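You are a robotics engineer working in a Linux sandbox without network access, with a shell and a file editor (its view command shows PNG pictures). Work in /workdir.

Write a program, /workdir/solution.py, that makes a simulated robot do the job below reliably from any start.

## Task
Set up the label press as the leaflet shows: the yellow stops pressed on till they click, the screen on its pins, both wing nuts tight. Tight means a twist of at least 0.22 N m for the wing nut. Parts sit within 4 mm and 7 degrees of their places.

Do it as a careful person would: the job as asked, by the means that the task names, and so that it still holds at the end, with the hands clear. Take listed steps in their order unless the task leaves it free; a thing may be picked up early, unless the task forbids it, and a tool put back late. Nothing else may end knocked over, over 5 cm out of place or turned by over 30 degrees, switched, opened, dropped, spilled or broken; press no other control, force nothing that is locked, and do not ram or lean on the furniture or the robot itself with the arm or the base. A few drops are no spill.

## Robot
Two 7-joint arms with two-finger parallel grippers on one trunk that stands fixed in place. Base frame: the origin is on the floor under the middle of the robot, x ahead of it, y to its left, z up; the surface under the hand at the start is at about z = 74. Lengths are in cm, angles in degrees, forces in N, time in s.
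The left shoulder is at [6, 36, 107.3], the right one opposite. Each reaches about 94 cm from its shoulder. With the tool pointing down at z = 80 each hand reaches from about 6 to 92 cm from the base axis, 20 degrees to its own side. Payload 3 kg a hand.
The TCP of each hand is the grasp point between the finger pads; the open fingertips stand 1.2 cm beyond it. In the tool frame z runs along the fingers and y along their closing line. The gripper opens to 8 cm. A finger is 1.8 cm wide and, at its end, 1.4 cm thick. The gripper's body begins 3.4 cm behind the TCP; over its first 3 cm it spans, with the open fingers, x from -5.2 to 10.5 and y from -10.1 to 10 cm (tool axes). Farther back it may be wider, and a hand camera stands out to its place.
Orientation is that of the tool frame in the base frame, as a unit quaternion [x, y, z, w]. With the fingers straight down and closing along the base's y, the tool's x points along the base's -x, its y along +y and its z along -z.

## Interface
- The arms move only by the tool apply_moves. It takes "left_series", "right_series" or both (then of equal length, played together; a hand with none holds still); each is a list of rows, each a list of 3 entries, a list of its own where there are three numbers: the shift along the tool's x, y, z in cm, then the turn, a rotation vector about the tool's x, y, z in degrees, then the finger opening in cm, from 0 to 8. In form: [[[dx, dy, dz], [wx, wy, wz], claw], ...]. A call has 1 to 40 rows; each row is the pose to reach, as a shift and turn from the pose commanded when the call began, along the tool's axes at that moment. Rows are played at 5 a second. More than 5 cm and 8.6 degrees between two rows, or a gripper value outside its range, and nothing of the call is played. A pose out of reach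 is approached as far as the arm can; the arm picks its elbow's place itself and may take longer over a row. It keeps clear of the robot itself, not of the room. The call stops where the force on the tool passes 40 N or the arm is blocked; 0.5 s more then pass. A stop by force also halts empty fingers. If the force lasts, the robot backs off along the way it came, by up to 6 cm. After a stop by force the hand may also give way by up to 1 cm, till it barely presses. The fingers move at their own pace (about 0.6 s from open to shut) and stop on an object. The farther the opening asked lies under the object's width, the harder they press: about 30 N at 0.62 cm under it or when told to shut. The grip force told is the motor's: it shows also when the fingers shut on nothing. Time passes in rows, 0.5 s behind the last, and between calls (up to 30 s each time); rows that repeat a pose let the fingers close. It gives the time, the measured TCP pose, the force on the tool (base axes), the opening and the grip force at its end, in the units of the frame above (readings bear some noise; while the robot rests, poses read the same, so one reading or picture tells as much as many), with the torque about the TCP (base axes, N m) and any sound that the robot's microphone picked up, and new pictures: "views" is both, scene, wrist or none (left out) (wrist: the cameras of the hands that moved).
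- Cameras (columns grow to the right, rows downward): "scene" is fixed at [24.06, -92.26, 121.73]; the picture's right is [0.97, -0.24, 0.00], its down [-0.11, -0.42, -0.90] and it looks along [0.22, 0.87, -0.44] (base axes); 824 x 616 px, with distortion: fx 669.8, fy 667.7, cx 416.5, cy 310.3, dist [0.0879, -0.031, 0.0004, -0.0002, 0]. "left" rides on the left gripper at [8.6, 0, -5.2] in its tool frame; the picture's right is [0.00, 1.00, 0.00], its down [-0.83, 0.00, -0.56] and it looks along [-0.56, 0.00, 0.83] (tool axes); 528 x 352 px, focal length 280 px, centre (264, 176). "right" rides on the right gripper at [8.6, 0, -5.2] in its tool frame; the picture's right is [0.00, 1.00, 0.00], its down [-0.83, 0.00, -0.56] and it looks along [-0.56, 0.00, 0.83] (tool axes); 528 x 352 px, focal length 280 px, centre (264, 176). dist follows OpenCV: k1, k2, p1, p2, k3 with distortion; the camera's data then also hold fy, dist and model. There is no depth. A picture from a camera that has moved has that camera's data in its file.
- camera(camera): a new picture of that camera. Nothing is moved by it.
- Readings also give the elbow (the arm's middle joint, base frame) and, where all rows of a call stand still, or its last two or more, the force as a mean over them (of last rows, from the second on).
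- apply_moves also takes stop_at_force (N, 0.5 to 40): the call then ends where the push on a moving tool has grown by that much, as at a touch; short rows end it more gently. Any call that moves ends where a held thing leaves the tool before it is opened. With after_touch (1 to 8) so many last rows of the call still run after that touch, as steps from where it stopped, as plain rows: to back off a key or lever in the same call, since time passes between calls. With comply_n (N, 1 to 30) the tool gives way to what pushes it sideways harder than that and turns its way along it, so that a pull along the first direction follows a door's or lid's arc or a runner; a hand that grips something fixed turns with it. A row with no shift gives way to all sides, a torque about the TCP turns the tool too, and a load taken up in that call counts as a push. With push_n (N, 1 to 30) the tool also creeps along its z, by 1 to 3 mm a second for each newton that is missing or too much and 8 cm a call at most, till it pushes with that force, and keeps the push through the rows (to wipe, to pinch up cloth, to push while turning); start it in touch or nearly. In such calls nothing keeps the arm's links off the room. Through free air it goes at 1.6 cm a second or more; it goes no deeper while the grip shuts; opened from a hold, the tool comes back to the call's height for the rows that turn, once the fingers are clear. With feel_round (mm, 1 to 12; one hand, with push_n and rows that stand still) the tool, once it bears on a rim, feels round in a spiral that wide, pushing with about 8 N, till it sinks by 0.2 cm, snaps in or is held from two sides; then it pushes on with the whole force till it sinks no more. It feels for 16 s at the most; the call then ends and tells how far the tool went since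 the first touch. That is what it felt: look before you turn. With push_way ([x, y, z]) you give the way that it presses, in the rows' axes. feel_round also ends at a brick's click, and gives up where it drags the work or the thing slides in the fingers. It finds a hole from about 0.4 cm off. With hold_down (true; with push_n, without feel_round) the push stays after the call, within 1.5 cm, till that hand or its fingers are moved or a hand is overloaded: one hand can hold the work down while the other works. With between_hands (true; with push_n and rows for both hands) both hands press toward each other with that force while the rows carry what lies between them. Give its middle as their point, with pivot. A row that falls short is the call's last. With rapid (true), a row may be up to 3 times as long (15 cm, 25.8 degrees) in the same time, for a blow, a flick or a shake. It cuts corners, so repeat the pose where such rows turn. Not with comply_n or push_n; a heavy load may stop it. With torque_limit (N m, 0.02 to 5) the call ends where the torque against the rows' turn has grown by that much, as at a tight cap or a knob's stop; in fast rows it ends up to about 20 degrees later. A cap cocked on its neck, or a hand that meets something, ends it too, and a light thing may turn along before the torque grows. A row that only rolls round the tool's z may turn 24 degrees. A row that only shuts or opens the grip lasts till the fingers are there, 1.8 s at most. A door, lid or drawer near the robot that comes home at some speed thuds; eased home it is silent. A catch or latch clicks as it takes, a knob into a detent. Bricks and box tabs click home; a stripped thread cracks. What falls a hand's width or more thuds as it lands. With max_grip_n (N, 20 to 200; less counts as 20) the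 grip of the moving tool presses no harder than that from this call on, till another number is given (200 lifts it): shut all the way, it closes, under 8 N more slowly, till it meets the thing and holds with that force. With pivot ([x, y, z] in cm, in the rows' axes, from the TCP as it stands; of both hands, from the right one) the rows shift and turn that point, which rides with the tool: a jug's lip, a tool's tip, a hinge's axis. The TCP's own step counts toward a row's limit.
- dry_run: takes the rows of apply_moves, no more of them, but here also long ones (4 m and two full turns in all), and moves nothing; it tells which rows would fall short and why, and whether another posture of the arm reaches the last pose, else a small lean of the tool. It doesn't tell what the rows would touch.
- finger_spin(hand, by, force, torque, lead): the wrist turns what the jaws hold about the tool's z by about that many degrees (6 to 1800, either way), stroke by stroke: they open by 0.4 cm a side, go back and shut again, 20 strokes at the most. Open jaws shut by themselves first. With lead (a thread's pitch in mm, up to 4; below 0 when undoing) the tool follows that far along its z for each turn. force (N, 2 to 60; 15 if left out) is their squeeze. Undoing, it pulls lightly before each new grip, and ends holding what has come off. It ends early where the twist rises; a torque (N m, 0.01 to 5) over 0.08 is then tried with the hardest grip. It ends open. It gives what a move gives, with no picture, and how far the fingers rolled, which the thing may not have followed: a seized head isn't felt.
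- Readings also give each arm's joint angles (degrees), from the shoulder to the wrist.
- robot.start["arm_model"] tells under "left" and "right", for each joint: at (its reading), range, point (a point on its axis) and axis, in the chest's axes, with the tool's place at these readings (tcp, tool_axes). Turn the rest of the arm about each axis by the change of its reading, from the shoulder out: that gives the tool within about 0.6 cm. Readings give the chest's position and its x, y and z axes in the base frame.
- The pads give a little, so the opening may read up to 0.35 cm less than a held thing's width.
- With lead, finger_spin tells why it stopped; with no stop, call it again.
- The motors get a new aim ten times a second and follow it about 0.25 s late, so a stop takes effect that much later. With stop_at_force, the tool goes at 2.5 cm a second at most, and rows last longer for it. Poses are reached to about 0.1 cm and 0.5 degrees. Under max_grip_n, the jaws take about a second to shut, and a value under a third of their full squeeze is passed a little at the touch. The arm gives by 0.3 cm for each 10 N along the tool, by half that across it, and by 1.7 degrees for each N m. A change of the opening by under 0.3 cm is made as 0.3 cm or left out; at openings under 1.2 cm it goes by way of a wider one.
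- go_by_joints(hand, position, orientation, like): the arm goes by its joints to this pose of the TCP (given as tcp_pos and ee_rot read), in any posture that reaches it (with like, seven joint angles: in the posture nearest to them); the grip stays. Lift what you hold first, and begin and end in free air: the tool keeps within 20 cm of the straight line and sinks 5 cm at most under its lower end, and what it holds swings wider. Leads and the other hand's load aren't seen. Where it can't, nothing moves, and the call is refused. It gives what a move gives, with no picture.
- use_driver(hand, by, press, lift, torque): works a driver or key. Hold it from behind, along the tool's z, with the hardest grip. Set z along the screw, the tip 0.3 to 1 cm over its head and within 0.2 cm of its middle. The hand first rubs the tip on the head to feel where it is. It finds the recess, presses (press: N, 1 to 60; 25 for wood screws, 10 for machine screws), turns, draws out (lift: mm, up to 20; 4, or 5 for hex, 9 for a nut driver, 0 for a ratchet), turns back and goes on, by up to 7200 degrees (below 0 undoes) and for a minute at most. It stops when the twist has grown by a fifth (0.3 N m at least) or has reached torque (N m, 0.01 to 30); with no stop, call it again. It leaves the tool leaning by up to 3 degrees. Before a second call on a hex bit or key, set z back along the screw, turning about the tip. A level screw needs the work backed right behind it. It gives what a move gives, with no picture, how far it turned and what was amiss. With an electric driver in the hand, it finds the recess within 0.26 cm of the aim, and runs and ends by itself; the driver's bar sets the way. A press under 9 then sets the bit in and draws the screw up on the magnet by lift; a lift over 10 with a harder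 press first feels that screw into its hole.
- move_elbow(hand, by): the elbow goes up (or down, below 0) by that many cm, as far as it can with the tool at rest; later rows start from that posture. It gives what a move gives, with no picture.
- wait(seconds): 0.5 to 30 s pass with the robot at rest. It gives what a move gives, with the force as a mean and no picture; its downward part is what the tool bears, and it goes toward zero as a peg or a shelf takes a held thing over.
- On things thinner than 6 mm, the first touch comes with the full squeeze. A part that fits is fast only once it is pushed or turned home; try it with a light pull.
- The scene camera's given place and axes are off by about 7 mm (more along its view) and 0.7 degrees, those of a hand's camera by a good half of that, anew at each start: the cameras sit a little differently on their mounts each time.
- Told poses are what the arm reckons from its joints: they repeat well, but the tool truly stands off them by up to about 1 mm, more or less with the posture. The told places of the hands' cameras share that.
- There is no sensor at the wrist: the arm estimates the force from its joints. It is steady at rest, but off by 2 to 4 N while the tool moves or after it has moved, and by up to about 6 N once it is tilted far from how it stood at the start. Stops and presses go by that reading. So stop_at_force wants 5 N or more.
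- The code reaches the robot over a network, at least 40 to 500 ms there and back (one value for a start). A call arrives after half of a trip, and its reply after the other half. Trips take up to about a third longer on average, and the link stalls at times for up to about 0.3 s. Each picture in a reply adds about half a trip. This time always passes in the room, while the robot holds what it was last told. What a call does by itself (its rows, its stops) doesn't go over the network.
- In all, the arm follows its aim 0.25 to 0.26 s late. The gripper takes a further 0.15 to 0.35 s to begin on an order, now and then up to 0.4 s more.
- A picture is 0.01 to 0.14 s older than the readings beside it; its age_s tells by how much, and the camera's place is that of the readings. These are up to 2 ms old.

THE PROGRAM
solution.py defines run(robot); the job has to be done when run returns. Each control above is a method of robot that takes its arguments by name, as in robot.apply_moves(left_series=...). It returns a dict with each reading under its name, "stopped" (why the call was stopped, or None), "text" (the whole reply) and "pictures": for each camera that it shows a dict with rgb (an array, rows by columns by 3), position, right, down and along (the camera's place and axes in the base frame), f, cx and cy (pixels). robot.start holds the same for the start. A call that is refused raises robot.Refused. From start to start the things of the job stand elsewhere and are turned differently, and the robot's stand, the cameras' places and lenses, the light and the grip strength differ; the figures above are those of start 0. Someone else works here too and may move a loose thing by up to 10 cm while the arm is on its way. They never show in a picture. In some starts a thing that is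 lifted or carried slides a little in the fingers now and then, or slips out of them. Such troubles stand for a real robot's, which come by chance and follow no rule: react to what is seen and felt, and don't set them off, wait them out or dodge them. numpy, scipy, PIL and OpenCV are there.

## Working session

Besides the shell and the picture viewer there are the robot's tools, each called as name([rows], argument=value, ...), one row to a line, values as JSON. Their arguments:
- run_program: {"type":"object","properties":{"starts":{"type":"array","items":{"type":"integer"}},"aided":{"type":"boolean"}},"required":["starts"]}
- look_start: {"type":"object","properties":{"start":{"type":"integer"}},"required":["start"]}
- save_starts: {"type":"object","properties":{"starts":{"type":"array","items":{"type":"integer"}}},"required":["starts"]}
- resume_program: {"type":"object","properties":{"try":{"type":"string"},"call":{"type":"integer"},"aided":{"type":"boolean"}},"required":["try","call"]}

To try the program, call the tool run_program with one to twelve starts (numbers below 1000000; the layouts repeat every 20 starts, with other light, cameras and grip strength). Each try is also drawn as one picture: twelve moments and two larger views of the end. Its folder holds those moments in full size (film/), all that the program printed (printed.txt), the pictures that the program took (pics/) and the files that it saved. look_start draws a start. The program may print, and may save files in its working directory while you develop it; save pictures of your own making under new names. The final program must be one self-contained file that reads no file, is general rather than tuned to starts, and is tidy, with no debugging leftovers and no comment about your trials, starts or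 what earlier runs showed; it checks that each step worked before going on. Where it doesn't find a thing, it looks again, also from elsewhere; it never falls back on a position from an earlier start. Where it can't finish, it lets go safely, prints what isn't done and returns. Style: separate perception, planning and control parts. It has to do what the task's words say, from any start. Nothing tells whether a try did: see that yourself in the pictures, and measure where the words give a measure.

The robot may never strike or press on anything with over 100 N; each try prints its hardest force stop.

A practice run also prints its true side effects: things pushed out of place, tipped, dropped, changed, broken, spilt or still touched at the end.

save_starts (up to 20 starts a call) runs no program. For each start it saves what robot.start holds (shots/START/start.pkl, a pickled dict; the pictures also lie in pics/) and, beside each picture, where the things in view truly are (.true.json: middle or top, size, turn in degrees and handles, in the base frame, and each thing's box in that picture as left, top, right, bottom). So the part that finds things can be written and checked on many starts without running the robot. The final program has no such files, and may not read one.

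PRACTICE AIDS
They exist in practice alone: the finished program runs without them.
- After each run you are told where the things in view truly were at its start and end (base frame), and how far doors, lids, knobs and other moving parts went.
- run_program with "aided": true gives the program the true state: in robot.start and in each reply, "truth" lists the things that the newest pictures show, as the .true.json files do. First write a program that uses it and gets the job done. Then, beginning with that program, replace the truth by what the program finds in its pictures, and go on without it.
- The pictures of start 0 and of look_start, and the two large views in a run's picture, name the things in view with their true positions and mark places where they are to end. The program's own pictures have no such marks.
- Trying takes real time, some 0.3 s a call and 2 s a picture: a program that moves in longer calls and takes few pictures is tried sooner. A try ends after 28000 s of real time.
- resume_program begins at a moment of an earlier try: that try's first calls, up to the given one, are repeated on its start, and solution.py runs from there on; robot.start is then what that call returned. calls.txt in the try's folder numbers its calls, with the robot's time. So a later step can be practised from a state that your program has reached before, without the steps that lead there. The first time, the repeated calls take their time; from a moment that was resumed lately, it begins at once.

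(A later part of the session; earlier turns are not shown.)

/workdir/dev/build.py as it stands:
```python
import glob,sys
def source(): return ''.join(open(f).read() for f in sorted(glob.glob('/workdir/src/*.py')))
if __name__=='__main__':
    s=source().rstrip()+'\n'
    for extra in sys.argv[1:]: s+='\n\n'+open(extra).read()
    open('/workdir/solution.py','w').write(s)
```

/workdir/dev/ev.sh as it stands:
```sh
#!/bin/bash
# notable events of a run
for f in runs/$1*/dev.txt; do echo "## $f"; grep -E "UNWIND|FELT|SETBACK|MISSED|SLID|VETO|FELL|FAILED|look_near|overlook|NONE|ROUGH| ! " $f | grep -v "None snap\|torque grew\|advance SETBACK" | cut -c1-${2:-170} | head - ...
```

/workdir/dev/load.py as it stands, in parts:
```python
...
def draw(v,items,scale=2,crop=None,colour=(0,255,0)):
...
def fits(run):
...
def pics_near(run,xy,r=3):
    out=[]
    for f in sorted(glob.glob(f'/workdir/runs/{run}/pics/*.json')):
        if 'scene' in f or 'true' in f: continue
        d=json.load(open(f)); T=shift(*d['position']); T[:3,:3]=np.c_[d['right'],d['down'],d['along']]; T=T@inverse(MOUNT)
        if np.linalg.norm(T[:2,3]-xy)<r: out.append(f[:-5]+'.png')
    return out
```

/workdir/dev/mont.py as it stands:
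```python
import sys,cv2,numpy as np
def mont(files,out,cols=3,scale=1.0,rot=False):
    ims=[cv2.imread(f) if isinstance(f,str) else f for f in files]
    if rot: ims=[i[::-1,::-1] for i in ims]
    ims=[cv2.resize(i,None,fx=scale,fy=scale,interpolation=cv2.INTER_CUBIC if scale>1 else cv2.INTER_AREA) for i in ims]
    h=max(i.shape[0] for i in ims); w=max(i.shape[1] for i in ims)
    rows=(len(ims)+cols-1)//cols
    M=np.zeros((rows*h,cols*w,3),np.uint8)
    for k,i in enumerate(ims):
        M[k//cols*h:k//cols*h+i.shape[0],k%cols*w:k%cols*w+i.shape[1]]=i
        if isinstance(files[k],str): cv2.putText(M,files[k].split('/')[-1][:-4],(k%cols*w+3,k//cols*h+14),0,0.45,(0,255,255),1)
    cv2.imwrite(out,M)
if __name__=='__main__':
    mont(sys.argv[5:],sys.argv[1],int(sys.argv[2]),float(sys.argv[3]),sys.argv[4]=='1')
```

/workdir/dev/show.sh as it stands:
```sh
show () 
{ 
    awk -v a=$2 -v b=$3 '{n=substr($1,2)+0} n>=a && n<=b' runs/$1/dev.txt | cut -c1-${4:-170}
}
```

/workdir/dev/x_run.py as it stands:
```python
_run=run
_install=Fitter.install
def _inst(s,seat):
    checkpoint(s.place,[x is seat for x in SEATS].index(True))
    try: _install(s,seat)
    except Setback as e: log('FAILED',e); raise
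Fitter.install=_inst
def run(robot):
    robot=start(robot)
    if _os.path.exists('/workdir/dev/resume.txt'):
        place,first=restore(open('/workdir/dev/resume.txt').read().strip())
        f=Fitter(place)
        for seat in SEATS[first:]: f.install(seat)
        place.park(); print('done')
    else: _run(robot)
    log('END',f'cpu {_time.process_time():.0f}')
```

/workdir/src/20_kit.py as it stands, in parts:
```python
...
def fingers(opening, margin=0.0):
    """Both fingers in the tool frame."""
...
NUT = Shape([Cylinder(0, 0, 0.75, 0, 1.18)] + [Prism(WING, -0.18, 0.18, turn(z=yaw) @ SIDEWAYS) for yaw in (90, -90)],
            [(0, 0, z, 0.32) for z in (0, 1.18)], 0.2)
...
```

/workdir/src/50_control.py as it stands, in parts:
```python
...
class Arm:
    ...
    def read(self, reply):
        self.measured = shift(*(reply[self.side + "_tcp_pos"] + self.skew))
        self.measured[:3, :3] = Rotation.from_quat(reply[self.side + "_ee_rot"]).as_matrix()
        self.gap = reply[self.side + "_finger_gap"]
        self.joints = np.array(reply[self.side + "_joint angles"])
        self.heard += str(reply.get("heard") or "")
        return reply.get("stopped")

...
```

```bash
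cd /workdir; . dev/show.sh; show 027_start22 0 2000 150 | grep -v "take in hand\|stroke" | head -70
```

```text
[335] == checkpoint step 10
[335] next_transfer wing nut  right [ 39.4 -54.6  75.3] yaw -135 pitch 0 c19 -> [ 74.3 -43.2  75.3] yaw 60 pitch 0 c3 
[337] recheck wing nut q 0.68 cert 0.0 [ 39.59 -54.68  74.75] [39.6, -54.6, 74.7]
[341] lower 8.0 short 0.30 miss [-0.03 -0.02] F [-2.6 -2.4  1.5]
[343] set_opening 0.0 gap 1.4 grip 29.2
[346] lower 8.0 short 0.18 miss [-0.05  0.1 ] F [ 0.5 -2.7 -0.9]
[349] next_transfer wing nut  right [ 73.  -42.4  75.3] yaw -30 pitch 0 c6 -> [ 73.7 -43.6  76.6] yaw -120 pitch 58 c6 
[351] recheck wing nut q 0.64 cert 0.0 [ 73.74 -43.01  74.75] [73.8, -42.9, 74.7]
[355] lower 8.0 short 0.38 miss [ 0.05 -0.07] F [-1.4 -0.6  0.8]
[357] set_opening 0.0 gap 3.8 grip 29.0
[360] lower 8.0 short -0.01 miss [-0.02  0.03] F [-3.6 -2.7 -0.9]
[363] next_transfer wing nut  right [ 73.4 -44.2  75.9] yaw 43 pitch 2 c0 -> [62.  -8.1 82.5] yaw -0 pitch 0 c0 FINAL
[365] recheck wing nut q 0.61 cert 0.0 [ 73.15 -44.36  75.07] [73.2, -44.2, 75.0]
[368] lower 8.0 short -0.04 miss [-0.06 -0.01] F [-0.5 -1.2 -1. ]
[369] set_opening 0.0 gap 3.87 grip 29.4
[377] lower 8.0 short 0.51 miss [-0.04  0.05] F [-1.6 -1.3 -0.4]
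[382] engage True 
[427]   ! apply_moves stopped in row 17 (right hand): the torque grew by the amount asked; the commanded pose is now the measured one 
[428]   ! apply_moves stopped in row 6 (right hand): the torque grew by the amount asked; the commanded pose is now the measured one 
[431] tighten
[431] == checkpoint step 11
[431] next_transfer wing nut  right [ 46.4 -57.   75.3] yaw -94 pitch 0 c12 -> [ 44.3 -61.6  76.6] yaw -60 pitch 58 c6 
[435] recheck wing nut q 0.67 cert 0.0 [ 46.32 -58.15  74.75] [46.3, -57.9, 74.7]
[439] lower 8.0 short 0.50 miss [-0.05 -0.04] F [-1.  -1.2  1.4]
[441] set_opening 0.0 gap 3.87 grip 28.7
[444] lower 8.0 short 0.06 miss [ 0.06 -0.04] F [ 0.4 -0.1 -0.3]
[447] next_transfer wing nut  right [ 44.7 -62.2  75.9] yaw -60 pitch -2 c6 -> [ 62.  -18.1  82.5] yaw -0 pitch 0 c0 FINAL
[449] recheck wing nut q 0.69 cert 0.0 [ 44.84 -62.45  75.07] [44.9, -62.4, 75.0]
[452] lower 8.0 short 0.03 miss [ 0.04 -0.01] F [-2.5 -0.5  0.9]
[453] set_opening 0.0 gap 3.87 grip 29.7
[461] lower 8.0 short 0.54 miss [-0.02  0.04] F [ 0.   0.6 -1.3]
[466] engage True 
[511]   ! apply_moves stopped in row 17 (right hand): the torque grew by the amount asked; the commanded pose is now the measured one 
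[512]   ! apply_moves stopped in row 5 (right hand): the torque grew by the amount asked; the commanded pose is now the measured one 
[515] tighten
[515] == checkpoint step 12
[515] next_transfer counterweight  right [39.6 11.7 75.4] yaw -0 pitch 0 c0 -> [ 68.6 -13.1  80. ] yaw -0 pitch 0 c0 FINAL
[519] recheck counterweight q 0.47 cert 0.0 [39.53 11.82 74.6 ] [39.6, 11.9, 74.6]
[522] lower 8.0 short 0.01 miss [0.01 0.01] F [-0.4 -1.9  1.2]
[523] set_opening 0.0 gap 4.24 grip 28.4
[530] lower 8.0 short 0.03 miss [0.07 0.02] F [-1.2 -1.1 -0.6]
[534] confirm True  [(0.59, array([0.  , 0.02]))]
[534] == checkpoint step 13
[534] next_transfer counterweight  right [39.1  2.3 75.4] yaw -0 pitch 0 c2 -> [ 68.6 -13.1  81.2] yaw -0 pitch 0 c0 FINAL
[536] recheck counterweight q 0.54 cert 0.0 [39.11  2.39 74.6 ] [39.1, 2.4, 74.6]
[539] lower 8.0 short 0.05 miss [ 0.08 -0.02] F [-1.  -0.3 -0.6]
[540] set_opening 0.0 gap 4.37 grip 28.7
[547] lower 8.0 short -0.02 miss [-0.02  0.01] F [-1.7 -0.3 -0.4]
[551] confirm True  [(0.55, array([-0.15,  0.01]))]
[551] == checkpoint step 14
[551] next_transfer ink pot  left [47.7 26.2 79.4] yaw -0 pitch 0 c3 -> [51.  -1.1 80.9] yaw -75 pitch 0 c0 FINAL
[554] recheck ink pot q 0.43 cert 0.0 [47.72 26.3  76.83] [47.8, 26.3, 76.8]
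[557] lower 8.0 short -0.02 miss [ 0.02 -0.  ] F [-0.7  0.3 -0.4]
[558] set_opening 0.0 gap 5.07 grip 29.1
[565] lower 8.0 short -0.00 miss [-0.01  0.01] F [ 0.7 -0.5 -1.1]
[569] confirm True  [(0.49, array([-0.09,  0.09]))]
[569] == checkpoint step 15
[569] next_transfer squeegee  right [ 43.8 -48.1  79.4] yaw 14 pitch 0 c5 -> [ 51.  -25.6  80.9] yaw -0 pitch 0 c1 FINAL
[572] recheck squeegee q 0.46 cert 0.0 [ 43.78 -48.11  77.03] [43.8, -48.0, 77.0]
[575] lower 8.0 short -0.01 miss [-0.    0.04] F [-1.4 -1.5  0.2]
[576] set_opening 0.0 gap 1.77 grip 29.5
[584] lower 8.0 short 0.06 miss [-0.03  0.02] F [-2.1 -0.2 -0.1]
[586] lower 8.0 short 0.14 miss [0.06 0.01] F [ 1.2 -0.5  0.9]
[590] confirm True  [(0.63, array([-0., -0.]))]
[591] END cpu 15
```

```bash
cd /workdir; rm dev/resume.txt; python3 dev/build.py dev/harness.py dev/x_run.py
```

```text
(no output)
```

run_program(starts=[23,24,25,27])

```text
start 23: the program ran to its end; ended at 5712 s after 2051 calls; force stops 0; side effects: none; picture: runs/028_start23/film.png
truly, at the start (base frame, cm): white platen middle [34.4, 42.4, 75.0], turned -106.0 degrees; rubber screen rest middle [59.0, -5.6, 75.1], turned 146.0 degrees; rubber screen rest middle [28.7, -8.0, 75.1], turned 35.0 degrees; printing screen middle [40.8, 27.5, 75.0], turned -85.0 degrees; clamp bar middle [56.1, -28.8, 75.5], turned -87.0 degrees; thick washer middle [55.2, -40.0, 75.3], turned -87.0 degrees; counterweight middle [60.8, 15.6, 74.6], turned 121.0 degrees; thick washer middle [55.4, -45.4, 75.3], turned -87.0 degrees; counterweight middle [23.7, -0.5, 74.6], turned -142.0 degrees; squeegee middle [64.6, -35.1, 77.0], turned 12.0 degrees; ink pot middle [64.9, 37.3, 76.8], turned -29.0 degrees; yellow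 lay stop middle [39.2, -28.4, 74.7], turned -151.0 degrees; yellow lay stop middle [62.9, -50.4, 74.7], turned -33.0 degrees; yellow lay stop middle [46.7, -24.9, 74.7], turned 28.0 degrees; wing nut middle [30.2, 9.5, 74.7], turned -109.0 degrees; wing nut middle [29.8, -14.6, 74.7], turned -24.0 degrees
truly, at the end (base frame, cm): rubber screen rest middle [34.0, -2.9, 76.6], turned 115.0 degrees; rubber screen rest middle [34.0, 7.1, 76.6], turned 36.0 degrees; printing screen middle [42.1, 2.0, 78.8], turned -90.0 degrees; clamp bar middle [52.0, 1.9, 80.1], turned -90.0 degrees; thick washer middle [52.0, -3.0, 80.5], turned -90.0 degrees; counterweight middle [60.8, 15.6, 74.6], turned 121.0 degrees; thick washer middle [52.0, 7.0, 80.5], turned -1.0 degrees; counterweight middle [23.7, -0.5, 74.6], turned -142.0 degrees; squeegee middle [64.6, -35.1, 77.0], turned 12.0 degrees; ink pot middle [64.9, 37.3, 76.8], turned -29.0 degrees; wing nut middle [52.0, 7.0, 81.7], turned 21.0 degrees; wing nut middle [36.8, -2.1, 79.0], turned 12.0 degrees; slotted block middle [42.5, -36.5, 75.5], turned -90.0 degrees; ribbed rest middle [56.3, -34.3, 74.6], turned -87.0 degrees; spool dish middle [45.0, -89.0, 74.5], turned -90.0 degrees
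Stopped, as no wing nut was found where it can be taken. Not done: wing nut, counterweight, counterweight, ink pot, squeegee.

start 24: the program ran to its end; ended at 1693 s after 723 calls; force stops 0; side effects: none; picture: runs/028_start24/film.png
truly, at the start (base frame, cm): white platen middle [53.5, 39.3, 75.0], turned 152.0 degrees; rubber screen rest middle [63.2, -41.5, 75.1], turned -12.0 degrees; rubber screen rest middle [29.5, -29.1, 75.1], turned 131.0 degrees; printing screen middle [49.6, 15.3, 75.0], turned -89.0 degrees; clamp bar middle [53.9, -35.9, 75.5], turned -86.0 degrees; thick washer middle [53.2, -47.2, 75.3], turned -86.0 degrees; counterweight middle [28.5, -1.9, 74.6], turned 91.0 degrees; thick washer middle [53.6, -52.6, 75.3], turned -86.0 degrees; counterweight middle [35.8, 17.2, 74.6], turned -72.0 degrees; squeegee middle [59.7, -57.7, 74.9], turned 85.0 degrees; ink pot middle [34.3, 31.5, 76.8], turned -161.0 degrees; yellow lay stop middle [36.3, -53.4, 74.7], turned 69.0 degrees; yellow lay stop middle [58.1, -19.1, 74.7], turned -74.0 degrees; yellow lay stop middle [63.8, -36.8, 74.7], turned 113.0 degrees; wing nut middle [29.2, -21.5, 74.7], turned -98.0 degrees; wing nut middle [45.3, -25.0, 74.7], turned -49.0 degrees
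truly, at the end (base frame, cm): rubber screen rest middle [34.1, -3.0, 76.6], turned -11.0 degrees; rubber screen rest middle [34.0, -13.0, 76.6], turned 98.0 degrees; printing screen middle [42.0, -8.0, 78.8], turned -90.0 degrees; clamp bar middle [52.0, -8.0, 80.1], turned 90.0 degrees; counterweight middle [58.6, -8.0, 79.2], turned 76.0 degrees; thick washer middle [52.1, -13.0, 80.5], turned 1.0 degrees; squeegee middle [41.1, -20.5, 78.9], turned 90.0 degrees; ink pot middle [40.8, 4.1, 78.3], turned -101.0 degrees; wing nut middle [52.0, -13.0, 81.7], turned 12.0 degrees; slotted block middle [42.5, -46.5, 75.5], turned -90.0 degrees; ribbed rest middle [54.1, -41.4, 74.6], turned -87.0 degrees
The press is set up.

start 25: the program ran to its end; ended at 1627 s after 678 calls; force stops 1, the hardest at 40 N; side effects: none; picture: runs/028_start25/film.png
truly, at the start (base frame, cm): white platen middle [68.9, 47.1, 75.0], turned -132.0 degrees; rubber screen rest middle [36.5, -17.0, 75.1], turned -140.0 degrees; rubber screen rest middle [59.3, -38.1, 75.1], turned 58.0 degrees; printing screen middle [47.3, 27.3, 75.0], turned 102.0 degrees; clamp bar middle [52.2, -25.8, 75.5], turned -91.0 degrees; thick washer middle [50.5, -37.0, 75.3], turned -91.0 degrees; counterweight middle [44.5, 57.2, 74.6], turned 134.0 degrees; thick washer middle [50.4, -42.4, 75.3], turned -91.0 degrees; counterweight middle [29.7, 18.8, 74.6], turned 178.0 degrees; squeegee middle [71.8, -21.5, 77.0], turned -144.0 degrees; ink pot middle [36.1, 44.5, 76.8], turned -142.0 degrees; yellow lay stop middle [46.7, -27.5, 74.7], turned 40.0 degrees; yellow lay stop middle [37.4, -28.2, 74.7], turned 76.0 degrees; yellow lay stop middle [32.5, -14.7,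 74.7], turned 178.0 degrees; wing nut middle [59.5, -6.5, 74.7], turned -54.0 degrees; wing nut middle [59.9, -20.9, 74.7], turned 11.0 degrees
truly, at the end (base frame, cm): rubber screen rest middle [34.1, 7.0, 76.6], turned -128.0 degrees; rubber screen rest middle [34.0, -3.0, 76.6], turned 104.0 degrees; printing screen middle [41.9, 1.9, 78.8], turned -90.0 degrees; clamp bar middle [52.0, 2.1, 80.1], turned -90.0 degrees; thick washer middle [52.1, -3.0, 80.5], turned -88.0 degrees; counterweight middle [58.6, 2.0, 79.2], turned 135.0 degrees; thick washer middle [51.9, 7.0, 80.5], turned -179.0 degrees; counterweight middle [58.6, 2.0, 80.4], turned -165.0 degrees; squeegee middle [40.9, -10.5, 78.9], turned -90.0 degrees; ink pot middle [41.0, 14.0, 78.3], turned 128.0 degrees; wing nut middle [52.0, -3.0, 81.7], turned -159.0 degrees; wing nut middle [52.0, 7.0, 81.7], turned -154.0 degrees; slotted block middle [42.5, -36.5, 75.5], turned -90.0 degrees; ribbed rest middle [52.1, -31.3, 74.6], turned -91.0 degrees; spool dish middle [45.0, -89.0, 74.5], turned -90.0 degrees
The press is set up.

start 27: the program ran to its end; ended at 1488 s after 617 calls; force stops 0; side effects: none; picture: runs/028_start27/film.png
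truly, at the start (base frame, cm): white platen middle [71.7, 46.3, 75.0], turned -40.0 degrees; rubber screen rest middle [46.8, -26.2, 75.1], turned -105.0 degrees; rubber screen rest middle [73.3, -20.2, 75.1], turned 46.0 degrees; printing screen middle [56.9, 29.6, 75.0], turned -74.0 degrees; clamp bar middle [62.5, -24.8, 75.5], turned -91.0 degrees; thick washer middle [60.9, -35.9, 75.3], turned -91.0 degrees; counterweight middle [41.9, 25.4, 74.6], turned 168.0 degrees; thick washer middle [60.8, -41.3, 75.3], turned -91.0 degrees; counterweight middle [46.1, 47.1, 74.6], turned -133.0 degrees; squeegee middle [59.9, -49.6, 77.0], turned -174.0 degrees; ink pot middle [34.7, 40.9, 76.8], turned -83.0 degrees; yellow lay stop middle [38.6, -42.0, 74.7], turned -90.0 degrees; yellow lay stop middle [39.7, -15.3, 74.7], turned 37.0 degrees; yellow lay stop middle [53.8, -45.5, 74.7], turned 84.0 degrees; wing nut middle [33.0, 10.1, 74.7], turned 80.0 degrees; wing nut middle [35.1, -26.2, 74.7], turned -8.0 degrees
truly, at the end (base frame, cm): white platen middle [47.0, 2.0, 76.5], turned -90.0 degrees; rubber screen rest middle [39.0, -3.0, 76.6], turned -107.0 degrees; rubber screen rest middle [39.0, 7.0, 76.6], turned 15.0 degrees; printing screen middle [47.0, 2.0, 78.8], turned -91.0 degrees; clamp bar middle [56.9, 2.1, 80.1], turned -90.0 degrees; thick washer middle [57.0, 7.1, 80.5], turned -180.0 degrees; counterweight middle [63.6, 2.0, 80.4], turned 167.0 degrees; thick washer middle [57.0, -2.9, 80.5], turned 180.0 degrees; counterweight middle [63.7, 2.0, 79.2], turned -134.0 degrees; squeegee middle [45.9, -10.5, 78.9], turned -90.0 degrees; ink pot middle [46.1, 14.0, 78.3], turned -173.0 degrees; yellow lay stop middle [44.0, 5.7, 76.6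], turned 142.0 degrees; wing nut middle [57.0, 7.0, 81.7], turned 53.0 degrees; wing nut middle [57.0, -3.0, 81.7], turned 40.0 degrees; slotted block middle [47.5, -36.5, 75.5], turned -90.0 degrees; felt pad middle [40.5, -89.0, 74.4], turned -90.0 degrees
The press is set up.
```

```bash
cd /workdir; dev/ev.sh 028 170 28
```

```text
## runs/028_start23/dev.txt
[29] overlook
[84]   ! apply_moves stopped in row 3 (right hand): it sank and bears again, or is held from two sides; the commanded pose is now the measured one 
[84] enter FELT [ 0.01 -0.03]
[85]   ! apply_moves stopped in row 15 (right hand): the force on the tool changed by as much as was asked; the commanded pose now lies on the row's li snap
[120]   ! apply_moves stopped in row 16 (right hand): the force on the tool changed by as much as was asked; the commanded pose now lies on the row's li snap
[139] cramped UNWIND right [ 46.8 -21.7  79.1] yaw -165 pitch -33 [ -24.   38.   42.  123.  -25.   66. -158.] [  19.   28.    0.  125.    2.   61. -178.]
[155]   ! apply_moves stopped in row 15 (right hand): the force on the tool changed by as much as was asked; the commanded pose now lies on the row's li snap
[306] take SETBACK the wing nut is not where it was
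[310] look_near wing nut [ 29.74 -14.75  74.67] True [array([30.12,  9.54, 74.75]), array([ 29.29, -24.16,  74.75])]
[419] take SETBACK the wing nut is not where it was
[419] cramped UNWIND right [ 30.  -24.7  78.4] yaw 132 pitch -20 [ -66.  -46.  103.  165.   89.   65. -177.] [  23.    6.    3.  168.   58.   23. -163.]
[425] look_near wing nut [ 29.39 -24.07  74.75] True [array([ 29.1 , -21.5 ,  74.75])]
[426] cramped UNWIND left [ 42.  58. 103.] yaw -0 pitch -0 [  6. -23. -36. 145. -16.  55. -19.] [-32. -19.   0. 146.   0.  53. -32.]
[438]   ! apply_moves stopped in row 21 (left hand): the held thing left the tool; the commanded pose is now the measured one 
[438] left FELL SHORT at [38.2  0.9 83.1] yaw -113 pitch -0 goal [51.9 38.6 82.6] yaw 90 pitch 58 63 joints [ 27.  16.  19. 142. -12.  24. -57.] [ 47.  15.   0. 142.   1.
[439] set_down SETBACK the wing nut is not where it was
[445] look_near wing nut [38.19  0.92 75.  ] True [array([36.67, -2.16, 78.45])]
[445] next_transfer NONE
[468] cramped UNWIND right [ 40.   -8.  102.6] yaw 20 pitch 22 [-10.  -4.  46. 126.   9.  78.  12.] [ 37.  -3.   0. 127.   6.  77.  14.]
[472] overlook
[497] overlook
[503] look_near wing nut [41.92  2.01 76.  ] True [array([36.54, -2.1 , 78.45])]
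[503] next_transfer NONE
[528] overlook
[532] cramped UNWIND right [ 64.  -53.9 102.5] yaw 20 pitch 15 [ 18.  24. -39.  97.   6.  76. -42.] [-14.  19.  -1.  97.  -8.  76. -32.]
[555] overlook
[561] look_near wing nut [41.92  2.01 76.  ] True [array([36.58, -2.2 , 78.45])]
[561] next_transfer NONE
## runs/028_start24/dev.txt
[29] overlook
[54] cramped UNWIND left [49.3 -7.8 88.8] yaw -170 pitch -0 [  11.   31.   37.  112.  -24.   46. -109.] [  45.   25.    0.  112.    1.   42. -125.]
[72] cramped UNWIND right [ 44.9 -56.2  78.9] yaw -15 pitch 53 [ 14.  52. -42. 105.  19.  89. -27.] [-24.  41.  -1. 106.  -7.  87.  -6.]
[88]   ! apply_moves stopped in row 15 (right hand): the force on the tool changed by as much as was asked; the commanded pose now lies on the row's li snap
[133]   ! apply_moves stopped in row 16 (left hand): the force on the tool changed by as much as was asked; the commanded pose now lies on the row's lin snap
[136] next_transfer yellow stop ROUGH right [ 58.9 -19.3  75.4] yaw -15 pitch 20 c32 -> [ 63.9 -32.8  75.4] yaw -105 pitch 20 c13 
[152] recheck SETBACK the yellow stop is not where it was
[156] look_near yellow stop [ 64.12 -31.94  74.68] True [array([ 64.  , -31.88,  74.68])]
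[184] cramped UNWIND left [48.9 30.3 79. ] yaw -165 pitch -33 [ -37.   34.   39.  127.  -13.   58. -151.] [   3.   27.    1.  127.   12.   58. -170.]
[200]   ! apply_moves stopped in row 15 (left hand): the force on the tool changed by as much as was asked; the commanded pose now lies on the row's lin snap
[221] cramped UNWIND right [ 42. -58. 103.] yaw -0 pitch -0 [  8. -23. -38. 144. -17.  56. -18.] [-31. -18.  -0. 145.  -0.  54. -31.]
[247] cramped UNWIND right [ 30.  -29.5  75.6] yaw -45 pitch 52 [ 64.  50. -58. 148.  69.  89. -17.] [ -3.  24.   0. 152.  40.  55.   4.]
[256] cramped UNWIND right [ 64.4 -34.5  78.6] yaw -60 pitch 47 [ 33.  71. -60.  87.  80. 109.  15.] [-12.  48.   4.  91.  33.  76.  32.]
[285] has_slid SLID
[285] mount SETBACK the screen has slid in the fingers
[300] has_slid SLID
[300] mount SETBACK the screen has slid in the fingers
[323] cramped UNWIND left [ 42.  -14.5  82.9] yaw 179 pitch 0 [  19.   39.   37.  110.  -34.   42. -104.] [  54.   32.    0.  112.    0.   36. -126.]
[404] take SETBACK the wing nut is not where it was
[408] look_near wing nut [62.05 25.58 74.93] True [array([ 45.3 , -24.99,  74.75]), array([57.95, 29.82, 75.05])]
[476] next_transfer wing nut ROUGH right [ 45.  -25.4  75.5] yaw 90 pitch -20 c14 -> [ 63.7 -34.4  75.5] yaw 90 pitch -20 c7 
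[476] cramped UNWIND left [52.1 -3.  85.4] yaw -171 pitch 0 [  -5.   39.   48.  114.  -41.   46. -105.] [  40.   27.   -0.  116.   -0.   37. -131.]
[494] recheck SETBACK the wing nut is not where it was
[494] take SETBACK the wing nut is not where it was
[498] look_near wing nut [ 64.02 -33.92  74.75] True [array([ 63.36, -34.59,  74.75])]
[593]   ! apply_moves stopped in row 1 (right hand): the held thing left the tool; the commanded pose is now the measured one 
[605] has_slid SLID
[605] mount SETBACK the counterweight has slid in the fingers
## runs/028_start25/dev.txt
[29] overlook
[70] cramped UNWIND left [ 33.5 -18.   84.7] yaw -178 pitch -8 [  22.   38.   41.  111.  -24.   45. -101.] [  61.   29.    1.  112.   10.   43. -124.]
[99]   ! apply_moves stopped in row 3 (left hand): it sank and bears again, or is held from two sides; the commanded pose is now the measured one 
[99] enter FELT [-0.02 -0.01]
[100]   ! apply_moves stopped in row 16 (left hand): the force on the tool changed by as much as was asked; the commanded pose now lies on the row's lin snap
[128]   ! apply_moves stopped in row 17 (right hand): the held thing left the tool; the commanded pose is now the measured one 
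[128] right FELL SHORT at [ 50.4 -44.5  80.5] yaw 22 pitch 0 goal [ 62.2 -28.9  81.8] yaw -75 pitch 53 44 joints [  8.  17. -16. 145.  15.  19. -43.] [-11.  17.  -0. 146.
[129] set_down SETBACK the yellow stop is not where it was
[133] look_near yellow stop [ 50.42 -44.55  75.  ] True [array([ 46.51, -27.36,  74.68]), array([ 56.04, -49.74,  74.68])]
[160] cramped UNWIND right [ 42.4 -22.9  78.9] yaw -60 pitch 53 [ 36.  30. -33. 136.  64.  75.  11.] [ -1.  25.   3. 138.  51.  61.  18.]
[176]   ! apply_moves stopped in row 16 (right hand): the force on the tool changed by as much as was asked; the commanded pose now lies on the row's li snap
[221]   ! apply_moves stopped in row 16 (right hand): the force on the tool changed by as much as was asked; the commanded pose now lies on the row's li snap
[225] cramped UNWIND left [ 42.  58. 103.] yaw -0 pitch -0 [ 11. -25. -41. 145. -19.  56. -17.] [-31. -19.   0. 145.   0.  53. -32.]
[238] has_slid SLID
[238] mount SETBACK the platen has slid in the fingers
[261] cramped UNWIND left [41.9  1.9 80.6] yaw 180 pitch -1 [   2.   27.   37.  135.  -35.   27. -112.] [  43.   21.    0.  137.    1.   22. -138.]
[299] cramped UNWIND left [ 42.  58. 103.] yaw -0 pitch -0 [ 14. -26. -44. 144. -22.  57. -14.] [-31. -19.   0. 145.  -0.  54. -31.]
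[319] cramped UNWIND right [ 42. -58. 103.] yaw -0 pitch -0 [  9. -24. -40. 145. -18.  56. -18.] [-32. -19.  -0. 145.   0.  53. -32.]
[379]   ! apply_moves stopped in row 18 (right hand): the force on the tool passed its limit at 40 N (the readings are from after the stop); the command 
[470] next_transfer wing nut ROUGH right [59.7 -6.8 75.5] yaw -15 pitch 20 c10 -> [ 62.4 -24.2  75.5] yaw 15 pitch 20 c8 
[485] recheck SETBACK the wing nut is not where it was
[485] take SETBACK the wing nut is not where it was
[489] look_near wing nut [ 61.99 -24.02  74.75] True [array([ 61.48, -25.05,  74.75])]
[584] cramped UNWIND right [51.9 -3.1 85.5] yaw -25 pitch -0 [ 81.  31. -46. 123.  36.  40.  38.] [ 36.  22.   0. 125.   0.  33.  61.]
[605] cramped UNWIND right [ 42. -58. 103.] yaw -0 pitch -0 [  7. -23. -37. 144. -16.  56. -19.] [-31. -18.  -0. 145.   0.  54. -32.]
[675] cramped UNWIND right [ 41.  -10.6  84. ] yaw -0 pitch -0 [ -9.  11.  42. 150. -19.  23.  50.] [ 36.   8.  -0. 150.  -0.  21.  36.]
## runs/028_start27/dev.txt
[29] overlook
[76] cramped UNWIND right [ 46.7 -48.7  75.7] yaw 59 pitch -32 [ -79.   38.   49.  148.   25.    9. -120.] [ -34.   25.   11.  142.   72.   28. -152.]
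[98]   ! apply_moves stopped in row 3 (right hand): it sank and bears again, or is held from two sides; the commanded pose is now the measured one 
[98] enter FELT [ 0.01 -0.02]
[104] cramped UNWIND right [ 57.3 -46.   84.5] yaw 170 pitch -8 [ -62.   32.   50.  125.  -34.   47. -158.] [ -11.   20.    0.  127.    0.   41. -182.]
[108] take SETBACK the yellow stop lies turned another way
[149]   ! apply_moves stopped in row 16 (right hand): the force on the tool changed by as much as was asked; the commanded pose now lies on the row's li snap
[194]   ! apply_moves stopped in row 15 (right hand): the force on the tool changed by as much as was asked; the commanded pose now lies on the row's li snap
[198] cramped UNWIND left [ 42.  58. 103.] yaw -0 pitch -0 [  8. -24. -38. 145. -18.  56. -17.] [-31. -19.  -0. 146.  -0.  53. -32.]
[209] take SETBACK the platen is not where it was
[213] look_near platen [71.67 46.27 74.97] True [array([63.7 , 51.61, 75.  ])]
[231] cramped UNWIND right [ 42. -58. 103.] yaw -0 pitch -0 [ 26. -33. -54. 144. -30.  61.  -8.] [-31. -19.   0. 145.  -0.  54. -31.]
[425] cramped UNWIND left [57.   7.  85.4] yaw -173 pitch -0 [ -15.   35.   46.  118.  -37.   43. -120.] [  29.   25.    0.  119.    1.   35. -145.]
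[428] cramped UNWIND right [ 42. -58. 103.] yaw -0 pitch -0 [ 15. -27. -45. 144. -22.  57. -14.] [-31. -19.   0. 145.  -0.  54. -31.]
[570] cramped UNWIND left [35.1 40.9 79.5] yaw 15 pitch 20 [ 39.  10. -45. 160.  18.  34.  -9.] [-10.   7.   0. 161.   3.  33.   2.]
```

```bash
cd /workdir; . dev/show.sh; show 028_start23 296 312 150; show 028_start23 408 446 190 | grep -v "t: "; echo; show 028_start25 366 400 220; python3 - <<'EOF'
exec(open('/workdir/dev/load.py').read())
import os
fs=sorted(glob.glob('/workdir/runs/028_start23/pics/*.png'),key=lambda f:int(os.path.basename(f).split('_')[0]))
print(len(fs)); p=pics_near('028_start23',(38.2,0.9),25); print([os.path.basename(f) for f in sorted(p,key=lambda f:int(os.path.basename(f).split('_')[0]))][30:70])
EOF
```

```text
[297] recheck wing nut q 0.67 cert 0.0 [ 29.75 -14.73  74.75] None
[301] lower 8.0 short 0.45 miss [ 0.01 -0.02] F [1.  0.5 2.2]
[303] set_opening 0.0 gap 0.0 grip 17.4
[306] take SETBACK the wing nut is not where it was
[310] look_near wing nut [ 29.74 -14.75  74.67] True [array([30.12,  9.54, 74.75]), array([ 29.29, -24.16,  74.75])]
[310] next_transfer wing nut  right [29.   9.9 75.3] yaw 161 pitch 0 c20 -> [ 62.9 -13.4  75.3] yaw 150 pitch 0 c7 
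[410] recheck wing nut q 0.74 cert 0.0 [ 29.4  -24.08  74.75] None
[414] lower 8.0 short 0.31 miss [-0.    0.02] F [ 0.6 -3.5  1.2]
[416] set_opening 0.0 gap 0.0 grip 13.7
[419] take SETBACK the wing nut is not where it was
[419] cramped UNWIND right [ 30.  -24.7  78.4] yaw 132 pitch -20 [ -66.  -46.  103.  165.   89.   65. -177.] [  23.    6.    3.  168.   58.   23. -163.]
[425] look_near wing nut [ 29.39 -24.07  74.75] True [array([ 29.1 , -21.5 ,  74.75])]
[425] next_transfer wing nut  left [ 29.8 -22.4  75.3] yaw 128 pitch 0 c17 -> [51.9 38.6 76.6] yaw 90 pitch 58 c6 
[426] cramped UNWIND left [ 42.  58. 103.] yaw -0 pitch -0 [  6. -23. -36. 145. -16.  55. -19.] [-32. -19.   0. 146.   0.  53. -32.]
[430] recheck wing nut q 0.69 cert 0.0 [ 29.25 -21.49  74.75] None
[434] lower 8.0 short 0.42 miss [-0.04  0.02] F [-0.9 -0.4  2.1]
[436] set_opening 0.0 gap 3.79 grip 22.6
[437] take in hand off nominal [-0.05  0.02  0.03]
[438]   ! apply_moves stopped in row 21 (left hand): the held thing left the tool; the commanded pose is now the measured one 
[438] left FELL SHORT at [38.2  0.9 83.1] yaw -113 pitch -0 goal [51.9 38.6 82.6] yaw 90 pitch 58 63 joints [ 27.  16.  19. 142. -12.  24. -57.] [ 47.  15.   0. 142.   1.  23. -66.]
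[439] set_down SETBACK the wing nut is not where it was
[445] look_near wing nut [38.19  0.92 75.  ] True [array([36.67, -2.16, 78.45])]
[445] next_transfer NONE

[370] lower 8.0 short 0.06 miss [0.05 0.02] F [-0.3 -2.1  2.3]
[374] confirm True  [(0.74, array([0.11, 0.02]))]
[374] == checkpoint step 10
[374] next_transfer wing nut  right [ 59.7 -20.5  75.3] yaw 11 pitch 0 c3 -> [ 62.1 -21.7  75.3] yaw -30 pitch 0 c3 
[376] recheck wing nut q 0.69 cert 0.0 [ 59.81 -20.84  74.75] None
[379]   ! apply_moves stopped in row 18 (right hand): the force on the tool passed its limit at 40 N (the readings are from after the stop); the command 
[379] lower 8.0 short 0.24 miss [ 0.05 -0.04] F [ 1.4 -1.3  0. ]
[381] set_opening 0.0 gap 1.39 grip 31.1
[382] take in hand off nominal [-0.04 -0.01 -0.18]
[384] lower 8.0 short 0.13 miss [0.01 0.06] F [-0.8  0.5  3.2]
[387] next_transfer wing nut  right [ 61.4 -23.   75.3] yaw 60 pitch 0 c6 -> [ 42.2 -22.5  76.6] yaw -60 pitch 58 c6 
[389] recheck wing nut q 0.70 cert 0.0 [ 62.07 -22.05  74.75] None
[393] lower 8.0 short 0.31 miss [ 0.04 -0.01] F [ 0.1 -0.1  0.1]
[395] set_opening 0.0 gap 3.74 grip 31.2
[396] take in hand off nominal [-0.09  0.02 -0.14]
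[398] lower 8.0 short -0.01 miss [-0.05  0.01] F [-2.2 -1.5  1.7]
866
['232_left.png', '239_left.png', '241_left.png', '243_left.png', '246_left.png', '248_left.png', '251_left.png', '257_left.png', '260_right.png', '262_right.png', '266_right.png', '268_right.png', '270_right.png', '276_right.png', '286_right.png', '288_right.png', '294_right.png', '305_right.png', '307_right.png', '313_right.png', '325_right.png', '327_right.png', '333_right.png', '337_left.png', '339_left.png', '348_left.png', '351_left.png', '354_right.png', '356_right.png', '361_right.png', '390_right.png', '392_right.png', '477_left.png', '479_left.png', '484_left.png', '489_left.png', '491_left.png', '493_left.png', '504_left.png', '517_right.png']
```

View /workdir/runs/028_start23/film.png

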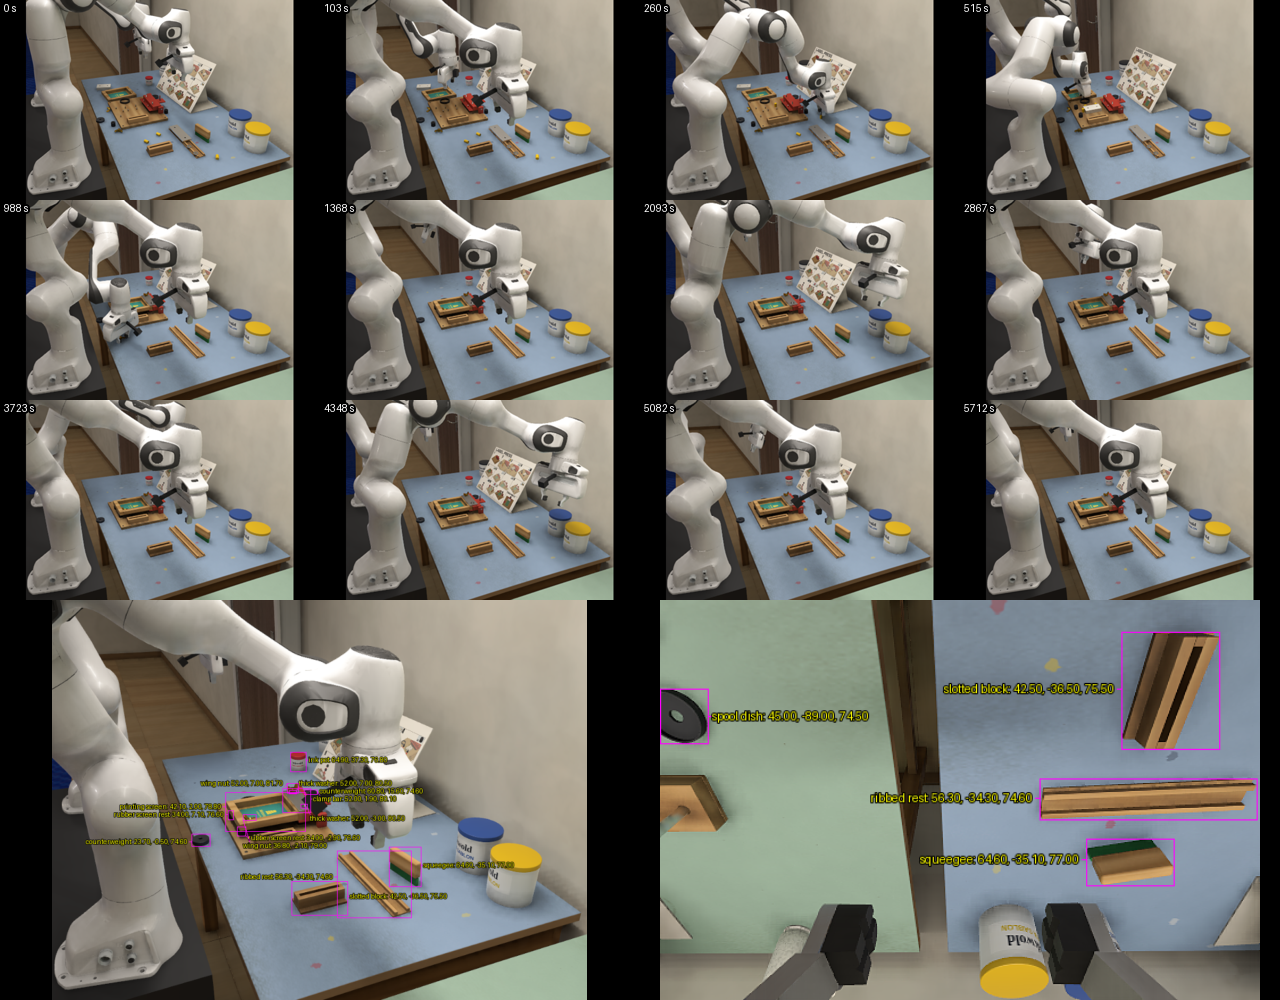

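```bash
cd /workdir; . dev/show.sh; show 028_start23 292 296 150;  show 028_start23 406 409 150; python3 - <<'EOF'
exec(open('/workdir/dev/load.py').read())
F=[f for f in fits('028_start23') if f['name']=='NUT' and (296<f['n']<304 or 409<f['n']<416) and len(f['views'])==2]
ims=[draw(f['views'][1],[(NUT,f['pose']),(fingers(f['views'][1].opening),f['views'][1].tool)],2)[:400,250:800] for f in F]
print([(f['n'],np.degrees(np.arcsin(f['pose'][2,:3])).round(),f['views'][1].opening) for f in F])
ims+=[cv2.resize(cv2.imread(f'/workdir/runs/028_start23/pics/{n}_left.png')[::-1,::-1][76:276,127:402],None,fx=2,fy=2,interpolation=cv2.INTER_CUBIC) for n in (489,491,493)]
mont(ims,'/tmp/a.png',3)
EOF
```

```text
[294] confirm True  [(0.75, array([ 0., -0.]))]
[294] == checkpoint step 10
[294] next_transfer wing nut  left [ 29.4 -15.4  75.5] yaw -114 pitch 20 c16 -> [53.9 26.8 76.4] yaw -90 pitch -38 c8 
[406] tighten
[406] == checkpoint step 11
[406] next_transfer wing nut  right [ 30.  -24.6  75.5] yaw 146 pitch -20 c28 -> [ 46.7 -22.   76.4] yaw -0 pitch 47 c8 
[(299, array([90.,  0.,  0.]), 5.58), (412, array([73., 17.,  0.]), 5.53)]
```

View /tmp/a.png

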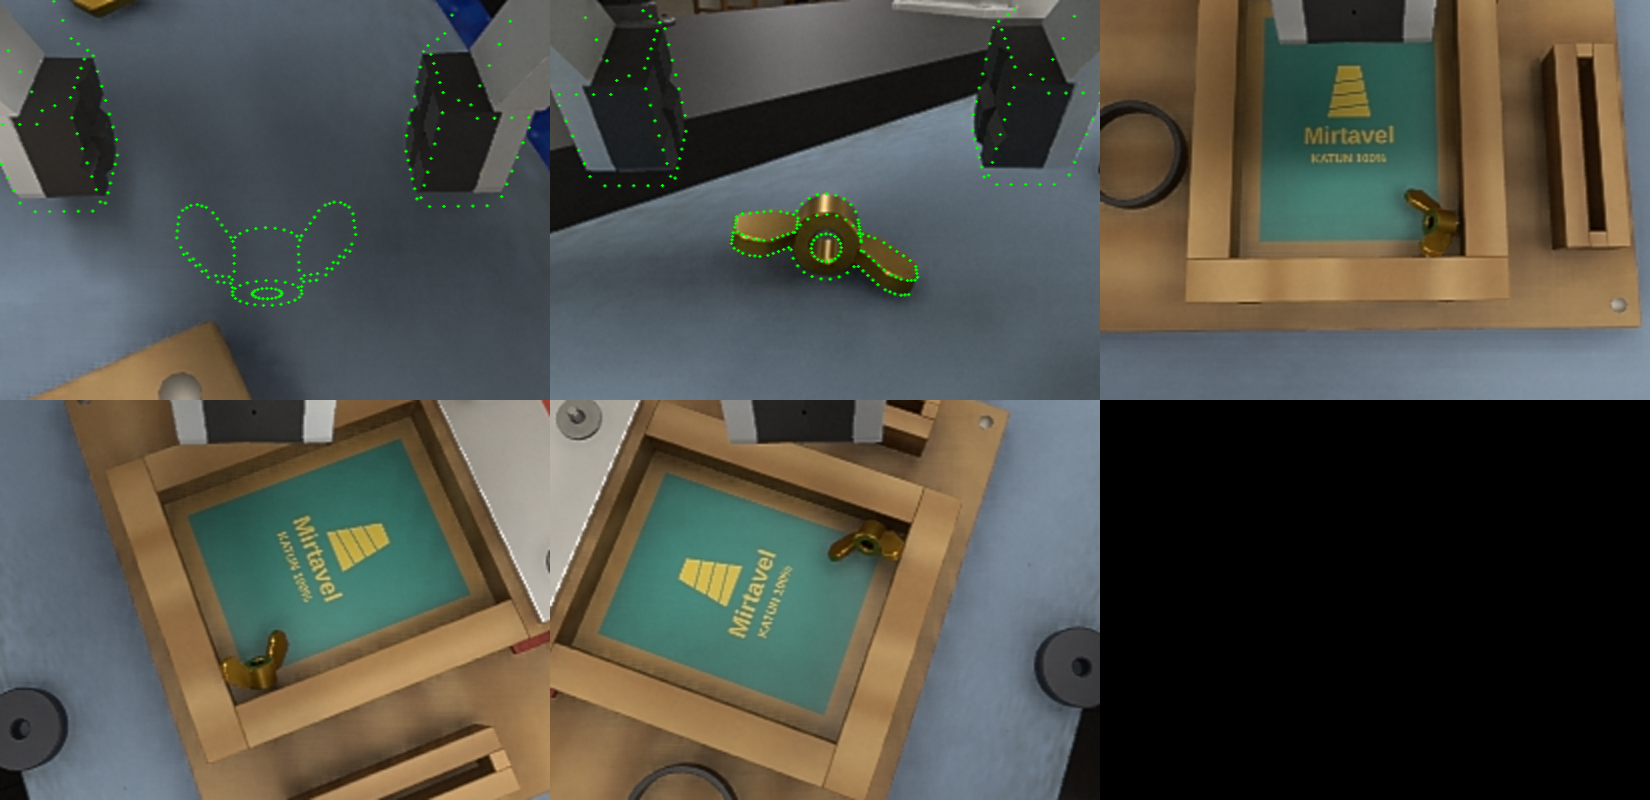

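```bash
cd /workdir; . dev/show.sh; show 028_start24 272 312 150 | grep -v "in hand"; show 028_start24 385 410 150| grep -v "in hand"; show 028_start24 582 625 150 | grep -v "in hand"; show 028_start24 650 730 150 | grep -v "in hand"
```

```text
[275] confirm True  [(0.58, array([ 0.05, -0.06]))]
[275] == checkpoint step 6
[275] next_transfer screen  left [49.5 21.7 75.9] yaw 1 pitch 0 c5 -> [42.  -1.5 79.7] yaw -0 pitch 0 c0 FINAL
[278] recheck screen q 0.75 cert 11.5 [49.55 15.23 75.  ] None
[281] lower 8.0 short 0.02 miss [0.03 0.01] F [-2.4  1.6  1.6]
[282] set_opening 0.0 gap 1.98 grip 24.4
[285] has_slid SLID
[285] mount SETBACK the screen has slid in the fingers
[288] lower 8.0 short 0.49 miss [ 0.06 -0.02] F [-1.7  2.2 -1.4]
[291] next_transfer screen  left [50.5 28.7 75.9] yaw -60 pitch 0 c5 -> [ 42.  -14.5  79.7] yaw -0 pitch 0 c0 FINAL
[293] recheck screen q 0.87 cert 0.8 [56.11 32.03 75.  ] None
[296] lower 8.0 short -0.00 miss [ 0.02 -0.02] F [-1.8  3.  -0.8]
[297] set_opening 0.0 gap 1.98 grip 24.1
[300] has_slid SLID
[300] mount SETBACK the screen has slid in the fingers
[303] lower 8.0 short 1.02 miss [-0.2   0.14] F [ 0.5  1.6 -1.4]
[306] next_transfer screen  left [61.3 28.8 75.9] yaw -120 pitch 0 c1 -> [ 42.  -14.5  79.7] yaw 180 pitch 0 c1 FINAL
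[308] recheck screen q 0.55 cert 0.4 [55.61 32.31 75.  ] None
[311] lower 8.0 short 0.05 miss [ 0.05 -0.03] F [-1.5  1.8 -1. ]
[312] set_opening 0.0 gap 1.98 grip 23.7
[386] lower 8.0 short 0.26 miss [0.04 0.05] F [-3.5  0.3  0.4]
[388] set_opening 0.0 gap 3.85 grip 23.7
[391] lower 8.0 short 0.08 miss [ 0.04 -0.06] F [1.2 1.2 2.2]
[394] next_transfer wing nut  left [62.  25.3 75.9] yaw -90 pitch 2 c0 -> [52.  -3.  82.5] yaw -0 pitch 0 c0 FINAL
[397] recheck wing nut q 0.77 cert 0.0 [62.03 25.68 75.07] None
[400] lower 8.0 short -0.04 miss [-0.01 -0.03] F [ 0.4  0.  -0.2]
[401] set_opening 0.0 gap 0.0 grip 18.9
[404] take SETBACK the wing nut is not where it was
[408] look_near wing nut [62.05 25.58 74.93] True [array([ 45.3 , -24.99,  74.75]), array([57.95, 29.82, 75.05])]
[408] next_transfer wing nut  left [57.9 29.8 75.9] yaw 88 pitch 0 c1 -> [52.  -3.  82.5] yaw -0 pitch 0 c0 FINAL
[410] recheck wing nut q 0.63 cert 0.0 [57.9  29.85 75.05] None
[591]   ! apply_moves stopped in row 17 (right hand): the torque grew by the amount asked; the commanded pose is now the measured one 
[591] stroke True [ 51.  22. -22. 134.  18.  27.  31.]
[592]   ! apply_moves stopped in row 7 (right hand): the torque grew by the amount asked; the commanded pose is now the measured one 
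[592] stroke True [ 53.  22. -25. 134.  20.  28.  44.]
[593]   ! apply_moves stopped in row 1 (right hand): the held thing left the tool; the commanded pose is now the measured one 
[595] tighten
[595] == checkpoint step 12
[595] next_transfer counterweight  left [28.5 -1.9 75.4] yaw 180 pitch 0 c7 -> [58.6 -8.  80. ] yaw -0 pitch 0 c0 FINAL
[598] recheck counterweight q 0.60 cert 0.0 [28.66 -1.88 74.6 ] None
[601] lower 8.0 short 0.00 miss [0.03 0.07] F [-0.2  0.8 -0.3]
[602] set_opening 0.0 gap 4.37 grip 24.3
[605] has_slid SLID
[605] mount SETBACK the counterweight has slid in the fingers
[607] lower 8.0 short 0.09 miss [0.14 0.02] F [-0.7  0.7  0.4]
[610] next_transfer counterweight  left [62.2 24.  75.4] yaw -15 pitch -0 c0 -> [58.6 -8.  80. ] yaw 165 pitch 0 c5 FINAL
[612] recheck counterweight q 0.64 cert 0.0 [62.32 24.15 74.6 ] None
[615] lower 8.0 short 0.01 miss [-0.01 -0.04] F [-1.6  1.4 -0.2]
[616] set_opening 0.0 gap 4.37 grip 24.0
[623] lower 8.0 short 0.04 miss [0.   0.01] F [-0.7  1.2 -1.9]
[650] recheck ink pot q 0.56 cert 0.0 [34.37 31.42 76.83] None
[653] lower 8.0 short 0.08 miss [0.02 0.02] F [ 0.2  0.7 -1.3]
[654] set_opening 0.0 gap 5.08 grip 23.6
[655] cramped UNWIND left [34.8 31.3 79.5] yaw -15 pitch 20 [ 68.  12. -52. 161.  16.  33. -16.] [ 10.   7.  -0. 161.  -3.  32.  -2.]
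[659] lower 8.0 short 0.03 miss [-0.06  0.07] F [ 0.5  0.1 -3.4]
[662] next_transfer ink pot  right [36.  18.1 79.4] yaw -0 pitch -0 c1 -> [41.1  4.  80.9] yaw 75 pitch 0 c0 FINAL
[665] recheck ink pot q 0.46 cert 0.0 [35.8  18.2  76.83] None
[668] lower 8.0 short -0.03 miss [-0.05  0.01] F [ 0.2  0.3 -0.9]
[669] set_opening 0.0 gap 5.1 grip 24.0
[676] lower 8.0 short 0.04 miss [0.02 0.06] F [ 0.4 -0.1 -2.3]
[680] confirm True  [(0.51, array([-0.19, -0.06]))]
[680] == checkpoint step 15
[680] next_transfer squeegee  right [ 61.9 -57.9  75.6] yaw 175 pitch -32 c7 -> [ 44.4 -58.6  80.7] yaw -60 pitch 58 c3 
[680] cramped UNWIND right [41.   4.1 83.9] yaw 75 pitch 0 [ -7.  34.  54. 128. -46.  40.   5.] [ 49.  20.  -0. 131.  -0.  29. -26.]
[684] recheck squeegee q 0.39 cert 0.0 [ 59.85 -57.55  74.9 ] None
[687] lower 8.0 short 0.05 miss [-0.03 -0.05] F [ 0.7  1.3 -2. ]
[688] set_opening 0.0 gap 6.05 grip 24.1
[692] lower 8.0 short -0.05 miss [-0.01 -0.15] F [-1.1  1.7 -4.7]
[695] next_transfer squeegee  right [ 45.  -57.5  81.1] yaw 31 pitch 52 c3 -> [ 43.6 -20.5  79.8] yaw 180 pitch -38 c80 FINAL
[695] cramped UNWIND right [ 44.4 -58.8  83.9] yaw -59 pitch 58 [ -1.  49. -44. 102.  38. 107.  -6.] [-40.  38.   1. 104.  17.  95.  12.]
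[699] recheck squeegee q 0.63 cert 0.0 [ 43.94 -58.05  78.5 ] None
[702] lower 8.0 short -0.06 miss [-0.06 -0.03] F [-0.3 -0.5 -2. ]
[703] set_opening 0.0 gap 1.78 grip 23.9
[712] lower 8.0 short -0.00 miss [-0.    0.01] F [ 0.7  1.  -2.8]
[715] lower 8.0 short 0.34 miss [-0.05 -0.02] F [-1.   1.6 -1.4]
[716] lower 18 short 0.33 miss [-0.04 -0.02] F [-3.7  0.8  8.8]
[722] confirm True  [(0.28, array([-0.02, -0.09])), (0.71, array([0.19, 0.06]))]
[723] END cpu 126
```

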